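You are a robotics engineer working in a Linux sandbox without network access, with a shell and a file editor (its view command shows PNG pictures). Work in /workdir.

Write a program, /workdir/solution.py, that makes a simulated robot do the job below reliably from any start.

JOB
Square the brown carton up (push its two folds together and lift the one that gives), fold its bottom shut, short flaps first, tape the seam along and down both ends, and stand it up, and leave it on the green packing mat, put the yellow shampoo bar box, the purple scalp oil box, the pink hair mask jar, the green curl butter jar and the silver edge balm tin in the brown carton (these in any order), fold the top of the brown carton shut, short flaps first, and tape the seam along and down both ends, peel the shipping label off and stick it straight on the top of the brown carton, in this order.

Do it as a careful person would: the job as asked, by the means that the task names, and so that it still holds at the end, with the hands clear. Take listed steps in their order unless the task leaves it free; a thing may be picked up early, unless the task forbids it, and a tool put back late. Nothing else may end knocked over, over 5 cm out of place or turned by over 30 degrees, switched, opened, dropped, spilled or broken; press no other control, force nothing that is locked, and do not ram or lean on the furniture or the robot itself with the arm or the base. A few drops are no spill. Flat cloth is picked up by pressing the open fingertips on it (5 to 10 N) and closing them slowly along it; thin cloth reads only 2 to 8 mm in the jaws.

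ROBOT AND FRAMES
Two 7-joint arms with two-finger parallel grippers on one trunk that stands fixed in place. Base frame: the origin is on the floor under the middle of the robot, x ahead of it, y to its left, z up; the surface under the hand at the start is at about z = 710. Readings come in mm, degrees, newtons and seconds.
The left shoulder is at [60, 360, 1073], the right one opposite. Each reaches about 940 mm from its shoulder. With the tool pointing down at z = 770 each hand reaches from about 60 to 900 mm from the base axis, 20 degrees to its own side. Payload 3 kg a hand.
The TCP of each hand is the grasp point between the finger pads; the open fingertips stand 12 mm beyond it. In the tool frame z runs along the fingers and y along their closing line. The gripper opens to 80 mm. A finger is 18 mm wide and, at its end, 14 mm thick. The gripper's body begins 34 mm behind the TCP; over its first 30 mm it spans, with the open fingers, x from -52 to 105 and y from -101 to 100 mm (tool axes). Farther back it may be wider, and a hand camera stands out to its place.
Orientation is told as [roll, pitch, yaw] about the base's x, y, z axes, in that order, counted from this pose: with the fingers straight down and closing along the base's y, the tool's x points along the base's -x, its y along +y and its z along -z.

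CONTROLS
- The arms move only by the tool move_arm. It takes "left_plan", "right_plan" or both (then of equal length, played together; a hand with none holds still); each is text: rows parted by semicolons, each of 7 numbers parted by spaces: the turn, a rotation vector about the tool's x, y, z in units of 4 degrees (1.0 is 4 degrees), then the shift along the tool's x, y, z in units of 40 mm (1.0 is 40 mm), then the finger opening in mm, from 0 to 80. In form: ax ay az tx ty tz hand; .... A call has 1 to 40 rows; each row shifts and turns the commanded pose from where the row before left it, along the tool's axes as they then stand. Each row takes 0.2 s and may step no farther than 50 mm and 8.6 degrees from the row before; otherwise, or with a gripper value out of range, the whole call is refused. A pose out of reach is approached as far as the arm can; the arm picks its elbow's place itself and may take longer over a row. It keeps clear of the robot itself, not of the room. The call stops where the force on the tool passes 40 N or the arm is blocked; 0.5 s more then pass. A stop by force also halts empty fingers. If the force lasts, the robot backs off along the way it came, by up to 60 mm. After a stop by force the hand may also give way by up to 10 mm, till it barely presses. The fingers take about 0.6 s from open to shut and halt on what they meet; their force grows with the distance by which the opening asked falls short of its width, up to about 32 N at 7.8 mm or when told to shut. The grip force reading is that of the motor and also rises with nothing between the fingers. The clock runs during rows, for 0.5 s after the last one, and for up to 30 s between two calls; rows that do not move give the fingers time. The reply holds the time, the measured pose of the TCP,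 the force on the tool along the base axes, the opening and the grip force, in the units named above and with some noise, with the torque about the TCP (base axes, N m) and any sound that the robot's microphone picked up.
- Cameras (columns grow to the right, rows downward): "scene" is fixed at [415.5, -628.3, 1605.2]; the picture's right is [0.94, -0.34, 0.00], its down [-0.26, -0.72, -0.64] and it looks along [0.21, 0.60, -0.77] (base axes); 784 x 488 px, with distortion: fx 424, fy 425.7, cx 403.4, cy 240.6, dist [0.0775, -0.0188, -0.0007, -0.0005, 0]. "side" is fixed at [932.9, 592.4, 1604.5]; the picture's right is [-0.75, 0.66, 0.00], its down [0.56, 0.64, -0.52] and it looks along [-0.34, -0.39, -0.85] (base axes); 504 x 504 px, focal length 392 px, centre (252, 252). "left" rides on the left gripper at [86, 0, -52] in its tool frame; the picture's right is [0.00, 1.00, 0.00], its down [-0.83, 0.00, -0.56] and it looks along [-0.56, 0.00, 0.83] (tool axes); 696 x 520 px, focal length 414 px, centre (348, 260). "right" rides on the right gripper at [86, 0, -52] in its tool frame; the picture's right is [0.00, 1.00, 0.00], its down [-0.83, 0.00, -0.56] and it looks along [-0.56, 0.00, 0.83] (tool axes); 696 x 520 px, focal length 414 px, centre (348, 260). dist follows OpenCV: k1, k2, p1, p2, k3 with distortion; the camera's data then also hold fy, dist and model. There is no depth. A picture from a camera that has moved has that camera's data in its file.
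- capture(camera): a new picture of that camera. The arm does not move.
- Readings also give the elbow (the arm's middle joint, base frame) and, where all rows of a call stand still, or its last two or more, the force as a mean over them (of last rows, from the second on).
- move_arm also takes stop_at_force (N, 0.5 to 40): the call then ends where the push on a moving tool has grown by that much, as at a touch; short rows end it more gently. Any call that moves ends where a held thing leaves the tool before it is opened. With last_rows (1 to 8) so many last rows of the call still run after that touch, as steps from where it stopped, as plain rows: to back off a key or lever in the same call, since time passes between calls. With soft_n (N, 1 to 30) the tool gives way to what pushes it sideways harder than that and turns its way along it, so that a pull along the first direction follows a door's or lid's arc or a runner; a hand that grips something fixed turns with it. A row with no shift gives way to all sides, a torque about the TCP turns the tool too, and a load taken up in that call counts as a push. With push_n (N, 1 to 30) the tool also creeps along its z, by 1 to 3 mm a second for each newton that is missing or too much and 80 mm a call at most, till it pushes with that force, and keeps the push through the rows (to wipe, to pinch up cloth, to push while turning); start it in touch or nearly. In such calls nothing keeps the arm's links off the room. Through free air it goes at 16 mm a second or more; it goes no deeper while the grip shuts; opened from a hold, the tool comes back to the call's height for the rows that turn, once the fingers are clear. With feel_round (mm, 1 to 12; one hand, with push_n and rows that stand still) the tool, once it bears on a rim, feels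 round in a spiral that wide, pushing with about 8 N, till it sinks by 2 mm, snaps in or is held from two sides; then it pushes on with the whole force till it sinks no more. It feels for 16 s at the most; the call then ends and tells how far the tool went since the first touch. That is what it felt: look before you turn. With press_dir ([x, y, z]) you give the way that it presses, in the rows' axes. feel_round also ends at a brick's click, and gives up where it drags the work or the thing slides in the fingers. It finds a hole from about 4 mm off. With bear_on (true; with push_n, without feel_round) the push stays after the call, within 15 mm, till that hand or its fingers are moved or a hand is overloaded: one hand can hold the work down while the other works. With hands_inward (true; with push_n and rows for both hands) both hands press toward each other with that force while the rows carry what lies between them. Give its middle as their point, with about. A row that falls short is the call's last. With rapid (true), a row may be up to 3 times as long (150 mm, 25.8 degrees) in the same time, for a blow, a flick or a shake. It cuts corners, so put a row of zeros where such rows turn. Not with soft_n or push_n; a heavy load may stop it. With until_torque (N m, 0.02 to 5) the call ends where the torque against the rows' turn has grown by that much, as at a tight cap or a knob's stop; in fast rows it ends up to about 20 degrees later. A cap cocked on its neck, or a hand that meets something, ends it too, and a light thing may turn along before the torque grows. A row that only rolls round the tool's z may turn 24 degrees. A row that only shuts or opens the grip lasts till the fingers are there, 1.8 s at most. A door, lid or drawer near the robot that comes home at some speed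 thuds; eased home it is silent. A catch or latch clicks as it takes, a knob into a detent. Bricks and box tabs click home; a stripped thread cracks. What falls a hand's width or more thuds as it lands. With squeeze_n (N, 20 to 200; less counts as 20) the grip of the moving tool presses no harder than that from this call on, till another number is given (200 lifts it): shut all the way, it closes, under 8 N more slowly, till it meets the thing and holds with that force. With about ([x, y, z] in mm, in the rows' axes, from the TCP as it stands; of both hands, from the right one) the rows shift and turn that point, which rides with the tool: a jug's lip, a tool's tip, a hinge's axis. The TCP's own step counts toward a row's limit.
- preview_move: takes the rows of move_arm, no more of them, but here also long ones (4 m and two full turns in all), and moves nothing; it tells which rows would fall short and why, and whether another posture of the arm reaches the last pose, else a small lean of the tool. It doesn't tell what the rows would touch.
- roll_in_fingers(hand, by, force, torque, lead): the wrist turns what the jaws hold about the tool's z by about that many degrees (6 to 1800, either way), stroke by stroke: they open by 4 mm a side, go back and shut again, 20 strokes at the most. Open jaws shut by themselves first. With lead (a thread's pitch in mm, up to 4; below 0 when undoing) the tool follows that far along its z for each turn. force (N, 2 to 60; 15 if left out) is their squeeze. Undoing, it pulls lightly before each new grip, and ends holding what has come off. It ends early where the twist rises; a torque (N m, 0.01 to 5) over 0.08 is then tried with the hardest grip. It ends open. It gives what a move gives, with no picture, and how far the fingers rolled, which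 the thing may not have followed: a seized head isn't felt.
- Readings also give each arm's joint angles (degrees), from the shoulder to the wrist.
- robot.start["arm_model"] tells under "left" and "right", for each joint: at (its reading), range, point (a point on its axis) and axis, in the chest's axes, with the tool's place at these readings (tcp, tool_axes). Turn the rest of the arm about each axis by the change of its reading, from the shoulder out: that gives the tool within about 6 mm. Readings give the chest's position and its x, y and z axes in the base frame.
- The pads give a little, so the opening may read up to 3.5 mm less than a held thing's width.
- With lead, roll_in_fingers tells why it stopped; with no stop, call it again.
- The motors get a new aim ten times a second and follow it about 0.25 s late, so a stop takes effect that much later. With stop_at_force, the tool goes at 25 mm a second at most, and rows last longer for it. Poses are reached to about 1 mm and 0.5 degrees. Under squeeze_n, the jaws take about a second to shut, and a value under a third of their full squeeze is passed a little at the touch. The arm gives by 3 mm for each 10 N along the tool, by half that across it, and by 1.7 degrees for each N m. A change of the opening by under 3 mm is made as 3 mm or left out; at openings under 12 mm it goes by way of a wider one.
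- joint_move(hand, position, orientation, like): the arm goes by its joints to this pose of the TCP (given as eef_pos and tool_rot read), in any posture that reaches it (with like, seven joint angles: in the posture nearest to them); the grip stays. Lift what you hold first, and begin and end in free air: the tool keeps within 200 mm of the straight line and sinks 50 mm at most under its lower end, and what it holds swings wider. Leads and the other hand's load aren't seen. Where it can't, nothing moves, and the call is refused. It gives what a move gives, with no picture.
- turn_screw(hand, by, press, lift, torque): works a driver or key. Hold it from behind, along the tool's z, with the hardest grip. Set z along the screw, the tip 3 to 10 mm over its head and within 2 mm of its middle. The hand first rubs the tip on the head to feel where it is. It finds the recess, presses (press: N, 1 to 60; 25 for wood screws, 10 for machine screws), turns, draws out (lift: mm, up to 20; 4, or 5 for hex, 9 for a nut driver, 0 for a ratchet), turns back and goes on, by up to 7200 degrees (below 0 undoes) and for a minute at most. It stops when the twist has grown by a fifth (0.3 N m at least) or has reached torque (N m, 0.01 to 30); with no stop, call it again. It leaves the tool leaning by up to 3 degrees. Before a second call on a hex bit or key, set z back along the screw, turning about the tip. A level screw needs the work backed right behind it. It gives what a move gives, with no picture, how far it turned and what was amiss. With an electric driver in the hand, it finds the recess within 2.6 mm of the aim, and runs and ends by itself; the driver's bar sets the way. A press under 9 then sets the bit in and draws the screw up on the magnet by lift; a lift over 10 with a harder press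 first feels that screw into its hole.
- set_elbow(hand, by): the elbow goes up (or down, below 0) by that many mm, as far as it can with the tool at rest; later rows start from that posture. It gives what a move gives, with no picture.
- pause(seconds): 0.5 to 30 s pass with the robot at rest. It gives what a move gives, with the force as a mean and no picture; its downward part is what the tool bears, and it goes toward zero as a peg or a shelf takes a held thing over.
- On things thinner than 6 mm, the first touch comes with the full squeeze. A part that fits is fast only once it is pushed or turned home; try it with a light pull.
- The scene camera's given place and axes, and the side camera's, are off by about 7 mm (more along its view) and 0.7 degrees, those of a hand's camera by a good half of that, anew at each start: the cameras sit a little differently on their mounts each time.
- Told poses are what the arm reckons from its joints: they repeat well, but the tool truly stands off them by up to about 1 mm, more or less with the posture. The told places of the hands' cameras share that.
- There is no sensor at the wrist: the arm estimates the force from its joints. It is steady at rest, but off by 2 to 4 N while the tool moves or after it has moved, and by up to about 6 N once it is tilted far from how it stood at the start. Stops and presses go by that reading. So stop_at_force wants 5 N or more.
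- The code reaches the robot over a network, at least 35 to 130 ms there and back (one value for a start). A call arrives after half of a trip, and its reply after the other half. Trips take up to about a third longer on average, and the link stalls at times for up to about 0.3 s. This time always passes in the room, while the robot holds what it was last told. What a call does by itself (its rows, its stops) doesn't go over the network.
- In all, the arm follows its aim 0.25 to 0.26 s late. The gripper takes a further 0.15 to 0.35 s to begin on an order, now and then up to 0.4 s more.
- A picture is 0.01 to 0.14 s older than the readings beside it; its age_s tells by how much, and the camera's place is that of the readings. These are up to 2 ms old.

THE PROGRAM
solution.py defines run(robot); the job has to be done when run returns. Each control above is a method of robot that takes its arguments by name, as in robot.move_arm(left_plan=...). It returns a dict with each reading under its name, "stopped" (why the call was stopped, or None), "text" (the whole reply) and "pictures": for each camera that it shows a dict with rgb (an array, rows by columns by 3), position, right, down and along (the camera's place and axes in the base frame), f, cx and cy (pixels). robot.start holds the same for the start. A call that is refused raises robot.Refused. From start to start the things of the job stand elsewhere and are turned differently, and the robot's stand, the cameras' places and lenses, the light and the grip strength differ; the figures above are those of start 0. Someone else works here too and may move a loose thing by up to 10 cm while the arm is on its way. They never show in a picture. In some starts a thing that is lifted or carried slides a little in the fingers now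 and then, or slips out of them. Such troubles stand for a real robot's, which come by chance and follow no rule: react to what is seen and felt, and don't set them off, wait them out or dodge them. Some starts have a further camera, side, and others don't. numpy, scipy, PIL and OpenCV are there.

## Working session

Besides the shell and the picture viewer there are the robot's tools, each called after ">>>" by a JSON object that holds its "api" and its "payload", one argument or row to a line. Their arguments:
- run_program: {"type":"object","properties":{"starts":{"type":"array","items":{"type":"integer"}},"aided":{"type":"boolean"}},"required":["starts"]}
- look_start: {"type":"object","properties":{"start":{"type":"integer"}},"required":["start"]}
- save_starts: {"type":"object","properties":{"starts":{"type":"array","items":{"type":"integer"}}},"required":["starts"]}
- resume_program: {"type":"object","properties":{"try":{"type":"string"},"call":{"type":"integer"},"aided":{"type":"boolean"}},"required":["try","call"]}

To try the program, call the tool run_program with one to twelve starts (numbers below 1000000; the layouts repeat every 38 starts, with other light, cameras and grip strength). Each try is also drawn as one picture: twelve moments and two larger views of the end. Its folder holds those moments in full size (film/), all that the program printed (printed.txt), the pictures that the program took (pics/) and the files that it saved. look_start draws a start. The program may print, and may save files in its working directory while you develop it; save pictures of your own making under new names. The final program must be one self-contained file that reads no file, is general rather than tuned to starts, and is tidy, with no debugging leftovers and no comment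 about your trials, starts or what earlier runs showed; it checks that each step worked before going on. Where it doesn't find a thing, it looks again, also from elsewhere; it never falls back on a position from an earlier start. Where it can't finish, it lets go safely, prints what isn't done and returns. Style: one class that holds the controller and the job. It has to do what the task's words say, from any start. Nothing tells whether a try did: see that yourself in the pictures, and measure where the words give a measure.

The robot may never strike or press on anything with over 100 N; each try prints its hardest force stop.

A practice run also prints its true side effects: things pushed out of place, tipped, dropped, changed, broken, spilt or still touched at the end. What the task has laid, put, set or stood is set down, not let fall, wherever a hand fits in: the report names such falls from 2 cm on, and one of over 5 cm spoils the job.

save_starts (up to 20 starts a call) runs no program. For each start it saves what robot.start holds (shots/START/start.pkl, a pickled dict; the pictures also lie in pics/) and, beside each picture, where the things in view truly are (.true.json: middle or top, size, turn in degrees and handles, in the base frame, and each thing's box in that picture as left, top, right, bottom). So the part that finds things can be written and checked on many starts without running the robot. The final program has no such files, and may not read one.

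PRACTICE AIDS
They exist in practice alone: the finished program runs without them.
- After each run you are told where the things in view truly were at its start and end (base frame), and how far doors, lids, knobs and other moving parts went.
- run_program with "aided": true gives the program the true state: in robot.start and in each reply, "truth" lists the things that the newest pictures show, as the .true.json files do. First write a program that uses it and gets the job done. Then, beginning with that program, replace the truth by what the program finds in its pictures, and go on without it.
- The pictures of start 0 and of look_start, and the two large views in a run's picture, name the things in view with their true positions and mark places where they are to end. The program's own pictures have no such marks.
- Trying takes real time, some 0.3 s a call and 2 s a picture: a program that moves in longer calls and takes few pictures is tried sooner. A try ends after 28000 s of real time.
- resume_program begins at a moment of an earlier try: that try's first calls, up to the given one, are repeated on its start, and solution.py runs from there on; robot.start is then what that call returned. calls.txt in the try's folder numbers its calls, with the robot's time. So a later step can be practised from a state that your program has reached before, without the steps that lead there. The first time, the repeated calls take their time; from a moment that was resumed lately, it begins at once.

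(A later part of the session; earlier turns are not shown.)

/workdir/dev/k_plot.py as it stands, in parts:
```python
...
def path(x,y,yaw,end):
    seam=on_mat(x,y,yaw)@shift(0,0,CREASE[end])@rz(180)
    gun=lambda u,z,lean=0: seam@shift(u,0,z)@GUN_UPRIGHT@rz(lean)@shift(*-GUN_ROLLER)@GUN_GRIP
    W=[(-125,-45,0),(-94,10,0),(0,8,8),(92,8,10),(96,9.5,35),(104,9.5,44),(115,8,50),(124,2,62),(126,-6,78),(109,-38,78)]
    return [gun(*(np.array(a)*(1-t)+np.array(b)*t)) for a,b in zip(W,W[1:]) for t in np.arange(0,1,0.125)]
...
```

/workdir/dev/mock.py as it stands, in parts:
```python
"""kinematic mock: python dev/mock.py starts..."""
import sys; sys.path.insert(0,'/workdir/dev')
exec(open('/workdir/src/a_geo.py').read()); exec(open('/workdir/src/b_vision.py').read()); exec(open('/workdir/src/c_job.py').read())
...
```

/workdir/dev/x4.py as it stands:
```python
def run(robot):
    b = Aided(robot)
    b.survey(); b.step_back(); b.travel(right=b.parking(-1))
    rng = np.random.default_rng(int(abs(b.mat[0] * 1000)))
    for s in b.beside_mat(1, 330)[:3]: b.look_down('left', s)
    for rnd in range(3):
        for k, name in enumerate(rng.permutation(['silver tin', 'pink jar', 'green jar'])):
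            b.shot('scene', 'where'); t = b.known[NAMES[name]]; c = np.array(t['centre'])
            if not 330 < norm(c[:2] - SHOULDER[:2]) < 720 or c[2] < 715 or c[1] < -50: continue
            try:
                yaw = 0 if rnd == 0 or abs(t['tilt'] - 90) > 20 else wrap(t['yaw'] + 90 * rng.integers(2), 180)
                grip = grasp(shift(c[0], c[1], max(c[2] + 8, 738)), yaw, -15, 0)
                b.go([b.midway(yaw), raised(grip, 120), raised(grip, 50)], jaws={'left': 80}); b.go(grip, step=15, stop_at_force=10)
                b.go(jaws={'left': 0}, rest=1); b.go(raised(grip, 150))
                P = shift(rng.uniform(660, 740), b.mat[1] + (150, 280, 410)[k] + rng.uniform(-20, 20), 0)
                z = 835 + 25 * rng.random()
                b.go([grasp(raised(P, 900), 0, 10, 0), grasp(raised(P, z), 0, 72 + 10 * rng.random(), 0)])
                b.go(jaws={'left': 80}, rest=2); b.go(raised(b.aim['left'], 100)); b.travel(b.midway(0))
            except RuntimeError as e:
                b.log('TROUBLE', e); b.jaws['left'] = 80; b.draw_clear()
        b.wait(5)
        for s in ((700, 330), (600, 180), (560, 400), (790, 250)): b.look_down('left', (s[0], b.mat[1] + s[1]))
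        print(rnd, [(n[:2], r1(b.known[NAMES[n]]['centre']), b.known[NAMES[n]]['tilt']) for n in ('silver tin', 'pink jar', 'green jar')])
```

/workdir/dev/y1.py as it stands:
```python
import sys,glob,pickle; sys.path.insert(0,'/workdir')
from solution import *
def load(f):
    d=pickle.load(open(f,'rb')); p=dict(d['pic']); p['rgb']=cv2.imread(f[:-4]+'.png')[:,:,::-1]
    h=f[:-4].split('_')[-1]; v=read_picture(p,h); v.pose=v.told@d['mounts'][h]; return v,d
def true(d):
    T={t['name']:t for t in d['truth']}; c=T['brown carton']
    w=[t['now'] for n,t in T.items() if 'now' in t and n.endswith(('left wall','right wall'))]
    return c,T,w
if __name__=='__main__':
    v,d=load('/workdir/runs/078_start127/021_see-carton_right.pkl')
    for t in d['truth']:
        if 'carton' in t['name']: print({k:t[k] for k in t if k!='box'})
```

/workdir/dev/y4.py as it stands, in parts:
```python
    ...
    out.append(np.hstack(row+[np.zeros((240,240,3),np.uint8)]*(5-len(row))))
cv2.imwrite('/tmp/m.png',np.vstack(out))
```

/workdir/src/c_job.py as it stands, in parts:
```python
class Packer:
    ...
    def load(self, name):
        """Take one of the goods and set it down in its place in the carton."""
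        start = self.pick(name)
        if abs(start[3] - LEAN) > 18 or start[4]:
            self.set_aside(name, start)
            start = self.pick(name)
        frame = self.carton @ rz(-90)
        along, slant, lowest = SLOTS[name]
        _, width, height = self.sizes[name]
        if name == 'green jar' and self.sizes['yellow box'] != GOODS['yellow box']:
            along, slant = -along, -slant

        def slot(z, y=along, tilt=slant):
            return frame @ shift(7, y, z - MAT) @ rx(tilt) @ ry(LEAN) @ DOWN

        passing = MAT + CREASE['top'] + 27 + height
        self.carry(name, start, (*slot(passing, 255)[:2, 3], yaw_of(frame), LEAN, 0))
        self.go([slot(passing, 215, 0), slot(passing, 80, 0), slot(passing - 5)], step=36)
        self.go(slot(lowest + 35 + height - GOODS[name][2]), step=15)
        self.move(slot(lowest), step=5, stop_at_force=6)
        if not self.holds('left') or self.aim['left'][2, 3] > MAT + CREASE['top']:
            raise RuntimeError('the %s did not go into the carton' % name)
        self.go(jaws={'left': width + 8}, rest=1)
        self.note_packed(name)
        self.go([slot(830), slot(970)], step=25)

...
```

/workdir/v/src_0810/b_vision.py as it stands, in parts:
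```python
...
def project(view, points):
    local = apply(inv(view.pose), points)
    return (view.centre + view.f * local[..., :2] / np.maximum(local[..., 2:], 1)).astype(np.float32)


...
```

>>> {"api": "run_program", "payload": {
  "starts": [0,3,12,19,26,35],
  "aided": true
}}

```text
start 0: the program ran to its end; ended at 187 s after 114 calls; force stops 0; side effects: pk mask was dropped, not set down; pk butter was dropped, not set down; green curl butter jar was let fall 13 cm into its place; picture: runs/083_start0/film.png
truly, at the start (base frame, mm): brown carton middle [675.0, 123.0, 714.0], turned -85.0 degrees; green packing mat top [660.0, 55.0, 712.0], turned -90.0 degrees; yellow shampoo bar box middle [687.0, 489.0, 725.0], turned -23.0 degrees; brown carton inside top [631.0, 119.0, 790.0], turned -85.0 degrees; purple scalp oil box middle [729.0, 384.0, 727.0], turned -65.0 degrees; pink hair mask jar middle [592.0, 341.0, 731.0], turned 34.0 degrees; green curl butter jar middle [403.0, 332.0, 731.0], turned 111.0 degrees; silver edge balm tin middle [920.0, 211.0, 724.0], turned 70.0 degrees; shipping label middle [706.0, -417.0, 785.0], turned -95.0 degrees; brown carton back bottom flap middle [600.0, -34.0, 723.0], turned to 0.0 degrees (shut 90.0, open 0.0); brown carton right bottom flap middle [607.0, -64.0, 716.0], turned to -0.0 degrees (shut 90.0, open 0.0); brown carton back wall middle [689.0, -26.0, 723.0], turned to 178.0 degrees (shut 90.0, open 0.0); brown carton front bottom flap middle [586.0, 115.0, 714.0], turned to 0.0 degrees (shut 90.0, open 0.0); brown carton right wall middle [692.0, -56.0, 716.0], turned to 2.0 degrees (shut 90.0, open 0.0); brown carton left bottom flap middle [588.0, 146.0, 720.0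], turned to 0.0 degrees (shut 90.0, open 0.0); red tape gun middle [620.0, -250.0, 739.0], turned 0.0 degrees
truly, at the end (base frame, mm): brown carton middle [675.0, 123.0, 714.0], turned -85.0 degrees; green packing mat top [660.0, 55.0, 712.0], turned -90.0 degrees; yellow shampoo bar box middle [688.0, 491.0, 725.0], turned -25.0 degrees; brown carton inside top [631.0, 119.0, 790.0], turned -85.0 degrees; purple scalp oil box middle [729.0, 384.0, 727.0], turned -65.0 degrees; pink hair mask jar middle [685.0, 246.0, 738.0], turned 94.0 degrees; green curl butter jar middle [669.0, 186.0, 742.0], turned 117.0 degrees; silver edge balm tin middle [920.0, 211.0, 724.0], turned 70.0 degrees; shipping label middle [706.0, -417.0, 785.0], turned -95.0 degrees; brown carton left top flap middle [757.0, 161.0, 720.0], turned to 0.2 degrees (shut 90.0, open 0.0); brown carton left wall middle [672.0, 153.0, 720.0], turned to 2.0 degrees (shut 90.0, open 0.0); brown carton front top flap middle [763.0, 131.0, 714.0], turned to 0.1 degrees (shut 90.0, open 0.0); brown carton left bottom flap middle [588.0, 145.0, 720.0], turned to 0.1 degrees (shut 90.0, open 0.0); brown carton front bottom flap middle [587.0, 115.0, 714.0], turned to 0.2 degrees (shut 90.0, open 0.0); brown carton back top flap middle [777.0, -18.0, 723.0], turned to 0.0 degrees (shut 90.0, open 0.0); brown carton back wall middle [689.0, -26.0, 723.0], turned to 178.0 degrees (shut 90.0, open 0.0)
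truly, parts that move: brown carton back bottom flap turns from 90 (shut) to 0 (open) degrees: 0 at the start, 0 to 0 on the way, 0 at the end; brown carton right bottom flap turns from 90 (shut) to 0 (open) degrees: -0 at the start, -0 to -0 on the way, -0 at the end; brown carton back wall turns from 90 (shut) to 0 (open) degrees: 178 at the start, 178 to 178 on the way, 178 at the end; brown carton front bottom flap turns from 90 (shut) to 0 (open) degrees: 0 at the start, 0 to 0.2 on the way, 0.2 at the end; brown carton right wall turns from 90 (shut) to 0 (open) degrees: 2 at the start, 2 to 2 on the way, 2 at the end; brown carton left bottom flap turns from 90 (shut) to 0 (open) degrees: 0 at the start, 0 to 0.4 on the way, 0.1 at the end; brown carton left wall turns from 90 (shut) to 0 (open) degrees: 2 at the start, 2 to 2 on the way, 2 at the end; brown carton right top flap turns from 90 (shut) to 0 (open) degrees: -0 at the start, -0 to -0 on the way, -0 at the end
0 [('si', '[920,211,724]', 0), ('pi', '[509,220,737]', 84), ('gr', '[703,207,741]', 2)]
1 [('si', '[920,211,724]', 0), ('pi', '[656,407,731]', 0), ('gr', '[678,250,736]', 13)]
2 [('si', '[920,211,724]', 0), ('pi', '[685,246,738]', 88), ('gr', '[669,186,742]', 2)]

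start 3: the program ran to its end; ended at 235 s after 139 calls; force stops 0; side effects: pk mask on the floor; pk butter was dropped, not set down; pk balm was dropped, not set down; pk mask was dropped, not set down; green curl butter jar was let fall 13 cm into its place; silver edge balm tin was let fall 12 cm into its place; picture: runs/083_start3/film.png
truly, at the start (base frame, mm): brown carton middle [625.0, 136.0, 714.0], turned -84.0 degrees; green packing mat top [610.0, 105.0, 712.0], turned -90.0 degrees; yellow shampoo bar box middle [650.0, 475.0, 725.0], turned 120.0 degrees; brown carton inside top [580.0, 131.0, 790.0], turned -84.0 degrees; purple scalp oil box middle [739.0, 345.0, 728.0], turned 96.0 degrees; pink hair mask jar middle [489.0, 379.0, 731.0], turned -72.0 degrees; green curl butter jar middle [755.0, 495.0, 731.0], turned -111.0 degrees; silver edge balm tin middle [624.0, 353.0, 724.0], turned -87.0 degrees; shipping label middle [552.0, -367.0, 785.0], turned -92.0 degrees; brown carton back bottom flap middle [552.0, -23.0, 723.0], turned to 0.0 degrees (shut 90.0, open 0.0); brown carton right bottom flap middle [559.0, -53.0, 716.0], turned to -0.0 degrees (shut 90.0, open 0.0); brown carton front bottom flap middle [536.0, 126.0, 714.0], turned to 0.0 degrees (shut 90.0, open 0.0); brown carton back wall middle [641.0, -14.0, 723.0], turned to 178.0 degrees (shut 90.0, open 0.0); brown carton left bottom flap middle [537.0, 156.0, 720.0], turned to 0.0 degrees (shut 90.0, open 0.0); brown carton left wall middle [621.0, 165.0, 720.0], turned to 2.0 degrees (shut 90.0, open 0.0); red tape gun middle [615.0, -194.0, 739.0], turned -8.0 degrees
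truly, at the end (base frame, mm): brown carton middle [625.0, 135.0, 714.0], turned -84.0 degrees; green packing mat top [610.0, 105.0, 712.0], turned -90.0 degrees; yellow shampoo bar box middle [649.0, 475.0, 725.0], turned 120.0 degrees; brown carton inside top [580.0, 130.0, 790.0], turned -84.0 degrees; purple scalp oil box middle [745.0, 358.0, 727.0], turned 91.0 degrees; pink hair mask jar middle [-148.0, 227.0, 25.0], turned -119.0 degrees; green curl butter jar middle [708.0, 531.0, 736.0], turned 19.0 degrees; silver edge balm tin middle [738.0, 281.0, 726.0], turned 37.0 degrees; shipping label middle [552.0, -367.0, 785.0], turned -92.0 degrees; carton leaflet middle [900.0, 138.0, 843.0], turned -83.0 degrees; brown carton left top flap middle [706.0, 174.0, 720.0], turned to 0.1 degrees (shut 90.0, open 0.0); brown carton front top flap middle [713.0, 145.0, 714.0], turned to 0.1 degrees (shut 90.0, open 0.0); brown carton left wall middle [621.0, 165.0, 720.0], turned to 2.0 degrees (shut 90.0, open 0.0); brown carton left bottom flap middle [537.0, 156.0, 721.0], turned to -0.6 degrees (shut 90.0, open 0.0); brown carton front bottom flap middle [536.0, 125.0, 714.0], turned to 1.1 degrees (shut 90.0, open 0.0); label feeder middle [578.0, -367.0, 747.0], turned -92.0 degrees
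truly, parts that move: brown carton back bottom flap turns from 90 (shut) to 0 (open) degrees: 0 at the start, 0 to 0 on the way, 0 at the end; brown carton right bottom flap turns from 90 (shut) to 0 (open) degrees: -0 at the start, -0 to -0 on the way, -0 at the end; brown carton front bottom flap turns from 90 (shut) to 0 (open) degrees: 0 at the start, 0 to 1.1 on the way, 1.1 at the end; brown carton back wall turns from 90 (shut) to 0 (open) degrees: 178 at the start, 178 to 178 on the way, 178 at the end; brown carton left bottom flap turns from 90 (shut) to 0 (open) degrees: 0 at the start, -0.7 to 0 on the way, -0.6 at the end; brown carton left wall turns from 90 (shut) to 0 (open) degrees: 2 at the start, 2 to 2 on the way, 2 at the end; brown carton right wall turns from 90 (shut) to 0 (open) degrees: 2 at the start, 2 to 2 on the way, 2 at the end; brown carton right top flap turns from 90 (shut) to 0 (open) degrees: -0 at the start, -0 to -0 on the way, -0 at the end
0 [('si', '[505,484,724]', 0), ('pi', '[702,272,733]', 0), ('gr', '[674,397,736]', 88)]
1 [('si', '[540,248,730]', 169), ('pi', '[589,252,741]', 74), ('gr', '[699,413,736]', 88)]
2 [('si', '[738,281,726]', 0), ('pi', '[-148,227,25]', 88), ('gr', '[708,531,736]', 88)]

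start 12: the program ran to its end; ended at 236 s after 135 calls; force stops 0; side effects: pk butter was dropped, not set down; pk balm was dropped, not set down; pk mask was dropped, not set down; pink hair mask jar was let fall 14 cm into its place; green curl butter jar was let fall 14 cm into its place; silver edge balm tin was let fall 12 cm into its place; picture: runs/083_start12/film.png
truly, at the start (base frame, mm): green packing mat top [610.0, 5.0, 712.0], turned -90.0 degrees; yellow shampoo bar box middle [598.0, 275.0, 725.0], turned 0.0 degrees; brown carton inside top [533.0, 48.0, 790.0], turned -149.0 degrees; purple scalp oil box middle [824.0, 301.0, 727.0], turned -111.0 degrees; pink hair mask jar middle [724.0, 407.0, 731.0], turned 0.0 degrees; green curl butter jar middle [489.0, 456.0, 731.0], turned 120.0 degrees; silver edge balm tin middle [341.0, 174.0, 724.0], turned -152.0 degrees; shipping label middle [594.0, -446.0, 785.0], turned -98.0 degrees; brown carton back top flap middle [473.0, -143.0, 723.0], turned to 0.0 degrees (shut 90.0, open 0.0); brown carton back wall middle [427.0, -67.0, 723.0], turned to 178.0 degrees (shut 90.0, open 0.0); brown carton right top flap middle [445.0, -155.0, 716.0], turned to -0.0 degrees (shut 90.0, open 0.0); brown carton front top flap middle [601.0, -66.0, 714.0], turned to 0.0 degrees (shut 90.0, open 0.0); brown carton right wall middle [401.0, -83.0, 716.0], turned to 2.0 degrees (shut 90.0, open 0.0); brown carton left top flap middle [625.0, -47.0, 720.0], turned to 0.0 degrees (shut 90.0, open 0.0); brown carton left wall middle [581.0, 26.0, 720.0], turned to 2.0 degrees (shut 90.0, open 0.0); brown carton back bottom flap middle [381.0, 9.0, 723.0], turned to 0.0 degrees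 (shut 90.0, open 0.0)
truly, at the end (base frame, mm): brown carton middle [556.0, 10.0, 714.0], turned -149.0 degrees; green packing mat top [610.0, 5.0, 712.0], turned -90.0 degrees; yellow shampoo bar box middle [593.0, 275.0, 725.0], turned 3.0 degrees; brown carton inside top [533.0, 48.0, 790.0], turned -149.0 degrees; purple scalp oil box middle [824.0, 301.0, 727.0], turned -111.0 degrees; pink hair mask jar middle [721.0, 149.0, 733.0], turned 69.0 degrees; green curl butter jar middle [779.0, 60.0, 732.0], turned 66.0 degrees; silver edge balm tin middle [656.0, 283.0, 724.0], turned -146.0 degrees; shipping label middle [594.0, -446.0, 785.0], turned -98.0 degrees; brown carton left bottom flap middle [538.0, 98.0, 720.0], turned to 0.0 degrees (shut 90.0, open 0.0); carton leaflet middle [890.0, -56.0, 843.0], turned -95.0 degrees; brown carton left wall middle [581.0, 26.0, 720.0], turned to 2.0 degrees (shut 90.0, open 0.0); brown carton front bottom flap middle [510.0, 86.0, 714.0], turned to 0.0 degrees (shut 90.0, open 0.0); label feeder middle [620.0, -450.0, 747.0], turned -98.0 degrees; red tape gun middle [581.0, -289.0, 739.0], turned -4.0 degrees; brown carton left top flap middle [625.0, -47.0, 720.0], turned to 0.0 degrees (shut 90.0, open 0.0)
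truly, parts that move: brown carton back top flap turns from 90 (shut) to 0 (open) degrees: 0 at the start, 0 to 0 on the way, 0 at the end; brown carton back wall turns from 90 (shut) to 0 (open) degrees: 178 at the start, 178 to 178 on the way, 178 at the end; brown carton right top flap turns from 90 (shut) to 0 (open) degrees: -0 at the start, -0 to -0 on the way, -0 at the end; brown carton front top flap turns from 90 (shut) to 0 (open) degrees: 0 at the start, 0 to 0 on the way, 0 at the end; brown carton right wall turns from 90 (shut) to 0 (open) degrees: 2 at the start, 2 to 2 on the way, 2 at the end; brown carton left top flap turns from 90 (shut) to 0 (open) degrees: 0 at the start, 0 to 0 on the way, 0 at the end; brown carton left wall turns from 90 (shut) to 0 (open) degrees: 2 at the start, 2 to 2 on the way, 2 at the end; brown carton back bottom flap turns from 90 (shut) to 0 (open) degrees: 0 at the start, 0 to 0 on the way, 0 at the end
0 [('si', '[702,299,724]', 0), ('pi', '[659,156,733]', 0), ('gr', '[698,404,736]', 88)]
1 [('si', '[526,412,724]', 0), ('pi', '[739,226,736]', 88), ('gr', '[779,60,732]', 3)]
2 [('si', '[656,283,724]', 0), ('pi', '[721,149,733]', 180), ('gr', '[779,60,732]', 3)]

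start 19: the program ran to its end; ended at 153 s after 98 calls; force stops 0; side effects: pk butter was dropped, not set down; green curl butter jar was let fall 13 cm into its place; picture: runs/083_start19/film.png
truly, at the start (base frame, mm): brown carton middle [507.0, -6.0, 715.0], turned 167.0 degrees; green packing mat top [610.0, 5.0, 712.0], turned -90.0 degrees; yellow shampoo bar box middle [378.0, 316.0, 725.0], turned -56.0 degrees; brown carton inside top [515.0, 38.0, 792.0], turned 167.0 degrees; purple scalp oil box middle [740.0, 249.0, 727.0], turned -177.0 degrees; pink hair mask jar middle [724.0, 319.0, 731.0], turned -160.0 degrees; green curl butter jar middle [542.0, 348.0, 731.0], turned 83.0 degrees; silver edge balm tin middle [830.0, 312.0, 724.0], turned -94.0 degrees; shipping label middle [624.0, -432.0, 785.0], turned -89.0 degrees; brown carton left top flap middle [516.0, -95.0, 723.0], turned to 0.0 degrees (shut 90.0, open 0.0); brown carton front top flap middle [486.0, -92.0, 715.0], turned to 0.1 degrees (shut 90.0, open 0.0); brown carton left wall middle [536.0, -13.0, 723.0], turned to 2.0 degrees (shut 90.0, open 0.0); brown carton back bottom flap middle [381.0, 116.0, 720.0], turned to 0.0 degrees (shut 90.0, open 0.0); red tape gun middle [628.0, -290.0, 739.0], turned 0.0 degrees; brown carton right bottom flap middle [351.0, 119.0, 712.0], turned to -0.0 degrees (shut 90.0, open 0.0); brown carton front bottom flap middle [527.0, 81.0, 716.0], turned to 0.3 degrees (shut 90.0, open 0.0)
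truly, at the end (base frame, mm): brown carton middle [507.0, -6.0, 715.0], turned 167.0 degrees; green packing mat top [610.0, 5.0, 712.0], turned -90.0 degrees; yellow shampoo bar box middle [378.0, 316.0, 725.0], turned -56.0 degrees; brown carton inside top [515.0, 38.0, 792.0], turned 167.0 degrees; purple scalp oil box middle [742.0, 249.0, 727.0], turned -177.0 degrees; pink hair mask jar middle [798.0, 380.0, 731.0], turned -159.0 degrees; green curl butter jar middle [712.0, 156.0, 738.0], turned 90.0 degrees; silver edge balm tin middle [830.0, 312.0, 724.0], turned -94.0 degrees; shipping label middle [624.0, -432.0, 785.0], turned -89.0 degrees; brown carton left bottom flap middle [556.0, 70.0, 723.0], turned to 0.0 degrees (shut 90.0, open 0.0); carton leaflet middle [902.0, -35.0, 843.0], turned -91.0 degrees; label feeder middle [650.0, -431.0, 747.0], turned -89.0 degrees; brown carton front bottom flap middle [527.0, 81.0, 716.0], turned to 0.3 degrees (shut 90.0, open 0.0); red tape gun middle [628.0, -290.0, 739.0], turned 0.0 degrees; brown carton left wall middle [536.0, -13.0, 723.0], turned to 2.0 degrees (shut 90.0, open 0.0)
truly, parts that move: brown carton left top flap turns from 90 (shut) to 0 (open) degrees: 0 at the start, 0 to 0 on the way, 0 at the end; brown carton front top flap turns from 90 (shut) to 0 (open) degrees: 0.1 at the start, 0.1 to 0.1 on the way, 0.1 at the end; brown carton left wall turns from 90 (shut) to 0 (open) degrees: 2 at the start, 2 to 2 on the way, 2 at the end; brown carton back bottom flap turns from 90 (shut) to 0 (open) degrees: 0 at the start, 0 to 0 on the way, 0 at the end; brown carton right bottom flap turns from 90 (shut) to 0 (open) degrees: -0 at the start, -0 to -0 on the way, -0 at the end;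 brown carton front bottom flap turns from 90 (shut) to 0 (open) degrees: 0.3 at the start, 0.3 to 0.3 on the way, 0.3 at the end; brown carton left bottom flap turns from 90 (shut) to 0 (open) degrees: 0 at the start, 0 to 0 on the way, 0 at the end; brown carton back wall turns from 90 (shut) to 0 (open) degrees: 178 at the start, 178 to 178 on the way, 178 at the end
0 [('si', '[830,312,724]', 0), ('pi', '[798,380,731]', 0), ('gr', '[658,281,736]', 88)]
1 [('si', '[830,312,724]', 0), ('pi', '[798,380,731]', 0), ('gr', '[759,432,731]', 180)]
2 [('si', '[830,312,724]', 0), ('pi', '[798,380,731]', 0), ('gr', '[712,156,738]', 88)]

start 26: the program ran to its end; ended at 200 s after 124 calls; force stops 0; side effects: pk balm on the floor; pk balm was dropped, not set down; pk mask was dropped, not set down; pk butter was dropped, not set down; pink hair mask jar was let fall 14 cm into its place; green curl butter jar was let fall 13 cm into its place; picture: runs/083_start26/film.png
truly, at the start (base frame, mm): brown carton middle [633.0, 120.0, 714.0], turned -78.0 degrees; green packing mat top [660.0, 105.0, 712.0], turned -90.0 degrees; yellow shampoo bar box middle [654.0, 545.0, 725.0], turned -129.0 degrees; brown carton inside top [590.0, 111.0, 790.0], turned -78.0 degrees; purple scalp oil box middle [854.0, 391.0, 727.0], turned 28.0 degrees; pink hair mask jar middle [448.0, 248.0, 731.0], turned -99.0 degrees; green curl butter jar middle [500.0, 396.0, 731.0], turned -81.0 degrees; silver edge balm tin middle [648.0, 425.0, 724.0], turned 121.0 degrees; shipping label middle [575.0, -348.0, 785.0], turned -87.0 degrees; brown carton back bottom flap middle [578.0, -45.0, 723.0], turned to 0.0 degrees (shut 90.0, open 0.0); brown carton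 right bottom flap middle [588.0, -74.0, 716.0], turned to -0.0 degrees (shut 90.0, open 0.0); brown carton back wall middle [665.0, -26.0, 723.0], turned to 178.0 degrees (shut 90.0, open 0.0); brown carton front bottom flap middle [546.0, 102.0, 714.0], turned to 0.0 degrees (shut 90.0, open 0.0); red tape gun middle [660.0, -200.0, 739.0], turned 0.0 degrees; brown carton left bottom flap middle [544.0, 132.0, 720.0], turned to 0.0 degrees (shut 90.0, open 0.0); label feeder middle [601.0, -346.0, 747.0], turned -87.0 degrees
truly, at the end (base frame, mm): brown carton middle [633.0, 120.0, 714.0], turned -78.0 degrees; green packing mat top [660.0, 105.0, 712.0], turned -90.0 degrees; yellow shampoo bar box middle [651.0, 548.0, 725.0], turned -126.0 degrees; brown carton inside top [590.0, 111.0, 790.0], turned -78.0 degrees; purple scalp oil box middle [854.0, 391.0, 727.0], turned 28.0 degrees; pink hair mask jar middle [676.0, 317.0, 732.0], turned -70.0 degrees; green curl butter jar middle [705.0, 274.0, 737.0], turned -65.0 degrees; silver edge balm tin middle [-115.0, 301.0, 25.0], turned 113.0 degrees; shipping label middle [575.0, -348.0, 785.0], turned -87.0 degrees; brown carton left top flap middle [710.0, 167.0, 720.0], turned to 0.4 degrees (shut 90.0, open 0.0); brown carton front top flap middle [720.0, 139.0, 714.0], turned to -0.0 degrees (shut 90.0, open 0.0); brown carton left wall middle [627.0, 149.0, 720.0], turned to 2.0 degrees (shut 90.0, open 0.0); label feeder middle [601.0, -346.0, 747.0], turned -87.0 degrees; brown carton left bottom flap middle [544.0, 132.0, 720.0], turned to 0.0 degrees (shut 90.0, open 0.0); brown carton front bottom flap middle [546.0, 101.0, 714.0], turned to 0.0 degrees (shut 90.0, open 0.0); carton leaflet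 middle [958.0, 18.0, 843.0], turned -95.0 degrees
truly, parts that move: brown carton back bottom flap turns from 90 (shut) to 0 (open) degrees: 0 at the start, 0 to 0 on the way, 0 at the end; brown carton right bottom flap turns from 90 (shut) to 0 (open) degrees: -0 at the start, -0 to -0 on the way, -0 at the end; brown carton back wall turns from 90 (shut) to 0 (open) degrees: 178 at the start, 178 to 178 on the way, 178 at the end; brown carton front bottom flap turns from 90 (shut) to 0 (open) degrees: 0 at the start, 0 to 0 on the way, 0 at the end; brown carton left bottom flap turns from 90 (shut) to 0 (open) degrees: 0 at the start, 0 to 0 on the way, 0 at the end; brown carton left wall turns from 90 (shut) to 0 (open) degrees: 2 at the start, 2 to 2 on the way, 2 at the end; brown carton left top flap turns from 90 (shut) to 0 (open) degrees: 0 at the start, 0 to 0.4 on the way, 0.4 at the end; brown carton right wall turns from 90 (shut) to 0 (open) degrees: 2 at the start, 2 to 2 on the way, 2 at the end
0 [('si', '[-115,301,25]', 87), ('pi', '[708,367,736]', 88), ('gr', '[581,243,738]', 88)]
1 [('si', '[-115,301,25]', 87), ('pi', '[679,303,733]', 180), ('gr', '[712,544,731]', 0)]
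2 [('si', '[-115,301,25]', 87), ('pi', '[676,317,732]', 177), ('gr', '[705,274,737]', 88)]

start 35: the program ran to its end; ended at 241 s after 138 calls; force stops 0; side effects: pk mask was dropped, not set down; pk butter was dropped, not set down; pk balm was dropped, not set down; pink hair mask jar was let fall 13 cm into its place; green curl butter jar was let fall 13 cm into its place; silver edge balm tin was let fall 11 cm into its place; picture: runs/083_start35/film.png
truly, at the start (base frame, mm): brown carton middle [482.0, -65.0, 714.0], turned 170.0 degrees; green packing mat top [610.0, 5.0, 712.0], turned -90.0 degrees; yellow shampoo bar box middle [588.0, 469.0, 725.0], turned -162.0 degrees; brown carton inside top [488.0, -20.0, 791.0], turned 170.0 degrees; purple scalp oil box middle [843.0, 379.0, 727.0], turned 89.0 degrees; pink hair mask jar middle [378.0, 193.0, 731.0], turned -67.0 degrees; green curl butter jar middle [456.0, 377.0, 731.0], turned 131.0 degrees; silver edge balm tin middle [576.0, 261.0, 724.0], turned 46.0 degrees; shipping label middle [693.0, -454.0, 785.0], turned -85.0 degrees; brown carton left top flap middle [497.0, -153.0, 721.0], turned to 0.0 degrees (shut 90.0, open 0.0); red tape gun middle [634.0, -293.0, 739.0], turned 2.0 degrees; brown carton front top flap middle [467.0, -152.0, 714.0], turned to 0.1 degrees (shut 90.0, open 0.0); brown carton left wall middle [511.0, -70.0, 721.0], turned to 2.0 degrees (shut 90.0, open 0.0); brown carton left bottom flap middle [526.0, 14.0, 722.0], turned to 0.0 degrees (shut 90.0, open 0.0); brown carton front bottom flap middle [497.0, 23.0, 714.0], turned to 0.1 degrees (shut 90.0, open 0.0); brown carton back top flap middle [319.0, -127.0, 720.0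], turned to 0.0 degrees (shut 90.0, open 0.0)
truly, at the end (base frame, mm): green packing mat top [610.0, 5.0, 712.0], turned -90.0 degrees; yellow shampoo bar box middle [583.0, 476.0, 725.0], turned -156.0 degrees; brown carton inside top [488.0, -20.0, 791.0], turned 170.0 degrees; purple scalp oil box middle [843.0, 379.0, 727.0], turned 89.0 degrees; pink hair mask jar middle [703.0, 274.0, 736.0], turned 180.0 degrees; green curl butter jar middle [704.0, 162.0, 738.0], turned -92.0 degrees; silver edge balm tin middle [613.0, 438.0, 737.0], turned -71.0 degrees; shipping label middle [693.0, -454.0, 785.0], turned -85.0 degrees; carton leaflet middle [894.0, 21.0, 843.0], turned -84.0 degrees; brown carton left bottom flap middle [526.0, 14.0, 722.0], turned to 0.0 degrees (shut 90.0, open 0.0); brown carton front bottom flap middle [497.0, 23.0, 714.0], turned to 0.1 degrees (shut 90.0, open 0.0)
truly, parts that move: brown carton left top flap turns from 90 (shut) to 0 (open) degrees: 0 at the start, 0 to 0 on the way, 0 at the end; brown carton front top flap turns from 90 (shut) to 0 (open) degrees: 0.1 at the start, 0.1 to 0.1 on the way, 0.1 at the end; brown carton left wall turns from 90 (shut) to 0 (open) degrees: 2 at the start, 2 to 2 on the way, 2 at the end; brown carton left bottom flap turns from 90 (shut) to 0 (open) degrees: 0 at the start, 0 to 0 on the way, 0 at the end; brown carton front bottom flap turns from 90 (shut) to 0 (open) degrees: 0.1 at the start, 0.1 to 0.1 on the way, 0.1 at the end; brown carton back top flap turns from 90 (shut) to 0 (open) degrees: 0 at the start, 0 to 0 on the way, 0 at the end; brown carton back bottom flap turns from 90 (shut) to 0 (open) degrees: 0 at the start, 0 to 0 on the way, 0 at the end; brown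 carton right bottom flap turns from 90 (shut) to 0 (open) degrees: 0 at the start, 0 to 0 on the way, 0 at the end
0 [('si', '[498,152,726]', 0), ('pi', '[704,284,736]', 88), ('gr', '[702,410,736]', 88)]
1 [('si', '[613,438,737]', 133), ('pi', '[694,398,736]', 88), ('gr', '[719,107,733]', 0)]
2 [('si', '[613,438,737]', 133), ('pi', '[703,274,736]', 88), ('gr', '[704,162,738]', 88)]
```

```bash
cd /workdir
cat > dev/y5.py <<'EOF'
import sys; sys.path.insert(0,'/workdir/dev')
from y1 import *
NM={'silver edge balm tin':'silver tin','pink hair mask jar':'pink jar','green curl butter jar':'green jar'}
def cases(pats=('083_*','082_start14[02]')):
    for pat in pats:
      for f in sorted(glob.glob('/workdir/runs/%s/*_left.pkl'%pat)):
        if 'survey' in f or 'see-carton' in f or 'is-packed' in f: continue
        d=pickle.load(open(f,'rb'))
        yield f,d
if __name__=='__main__':
    out=[]; seen={}
    for f,d in cases(('083_*',)):
        v=None
        for t in d['truth']:
            if t['name'] not in NM or t['tilt']<45 or t['centre'][2]<700: continue
            v=v or load(f)[0]
            p=project(v,np.array([t['centre']]))[0].astype(int)
            if not(150<p[0]<546 and 60<p[1]<400): continue
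            key=(f.split('/')[-2],t['name'],tuple(np.round(np.array(t['centre'][:2])/20)))
            if key in seen: continue
            seen[key]=1
            im=cv2.copyMakeBorder(cv2.imread(f[:-4]+'.png'),60,60,60,60,0)[p[1]:p[1]+120,p[0]:p[0]+120]
            im=cv2.resize(im,None,fx=1.5,fy=1.5); cv2.putText(im,'%s %s t%d y%d'%(key[0][9:],f.split('/')[-1][:3],t['tilt'],t['yaw']),(2,12),0,0.42,(255,255,0)); out.append(im)
    out+=[np.zeros((180,180,3),np.uint8)]*(-len(out)%7)
    cv2.imwrite('/tmp/m.png',np.vstack([np.hstack(out[i:i+7]) for i in range(0,len(out),7)]))
EOF
python dev/y5.py
```

```text
(no output)
```

View /tmp/m.png

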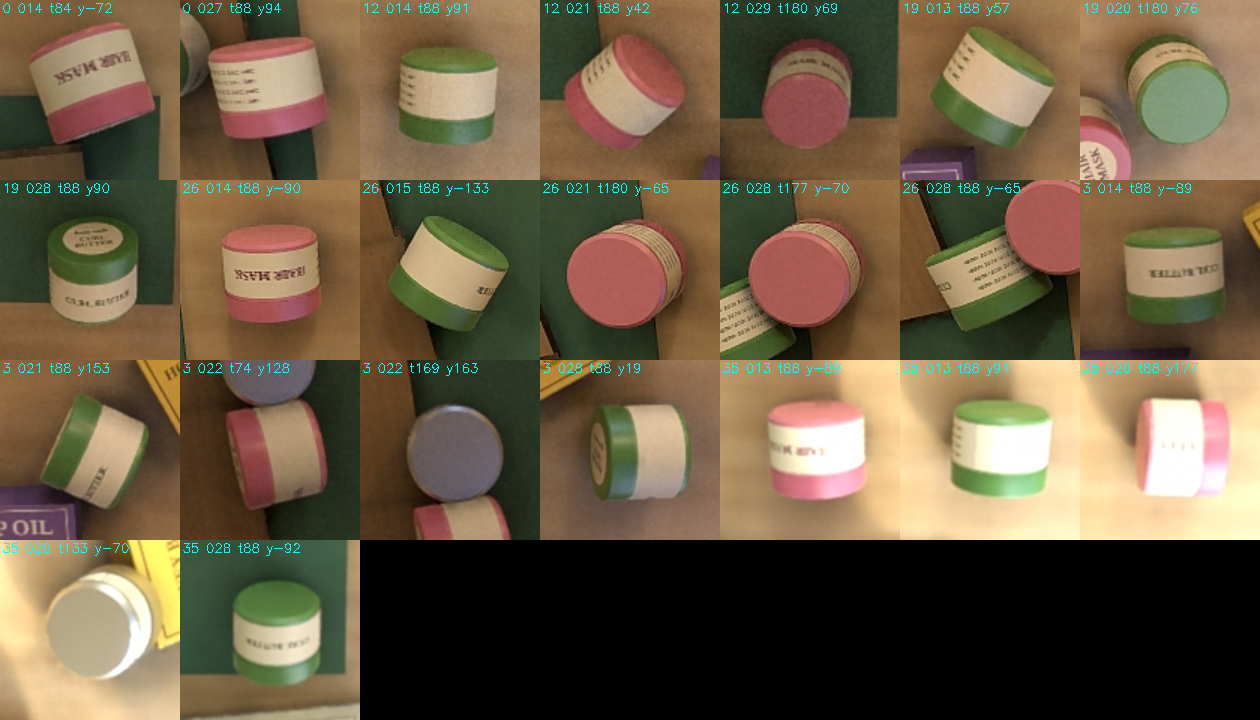

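```bash
cd /workdir && ls && wc -l src/*.py && cat dev/mk.sh
```

```text
dev
pics
runs
shots
solution.py
src
start0
v
  208 src/a_geo.py
  429 src/b_vision.py
 1000 src/c_job.py
    4 src/y_run.py
   70 src/z_dev.py
 1711 total
#!/bin/bash
# dev/mk.sh [experiment.py] : solution.py = program + dev logging + experiment;  dev/mk.sh final : program only
cd /workdir
if [ "$1" = final ]; then cat src/a_geo.py src/b_vision.py src/c_job.py src/y_run.py > solution.py
else cat src/a_geo.py src/b_vision.py src/c_job.py src/z_dev.py $1 > solution.py; fi
python -c "import solution"
```

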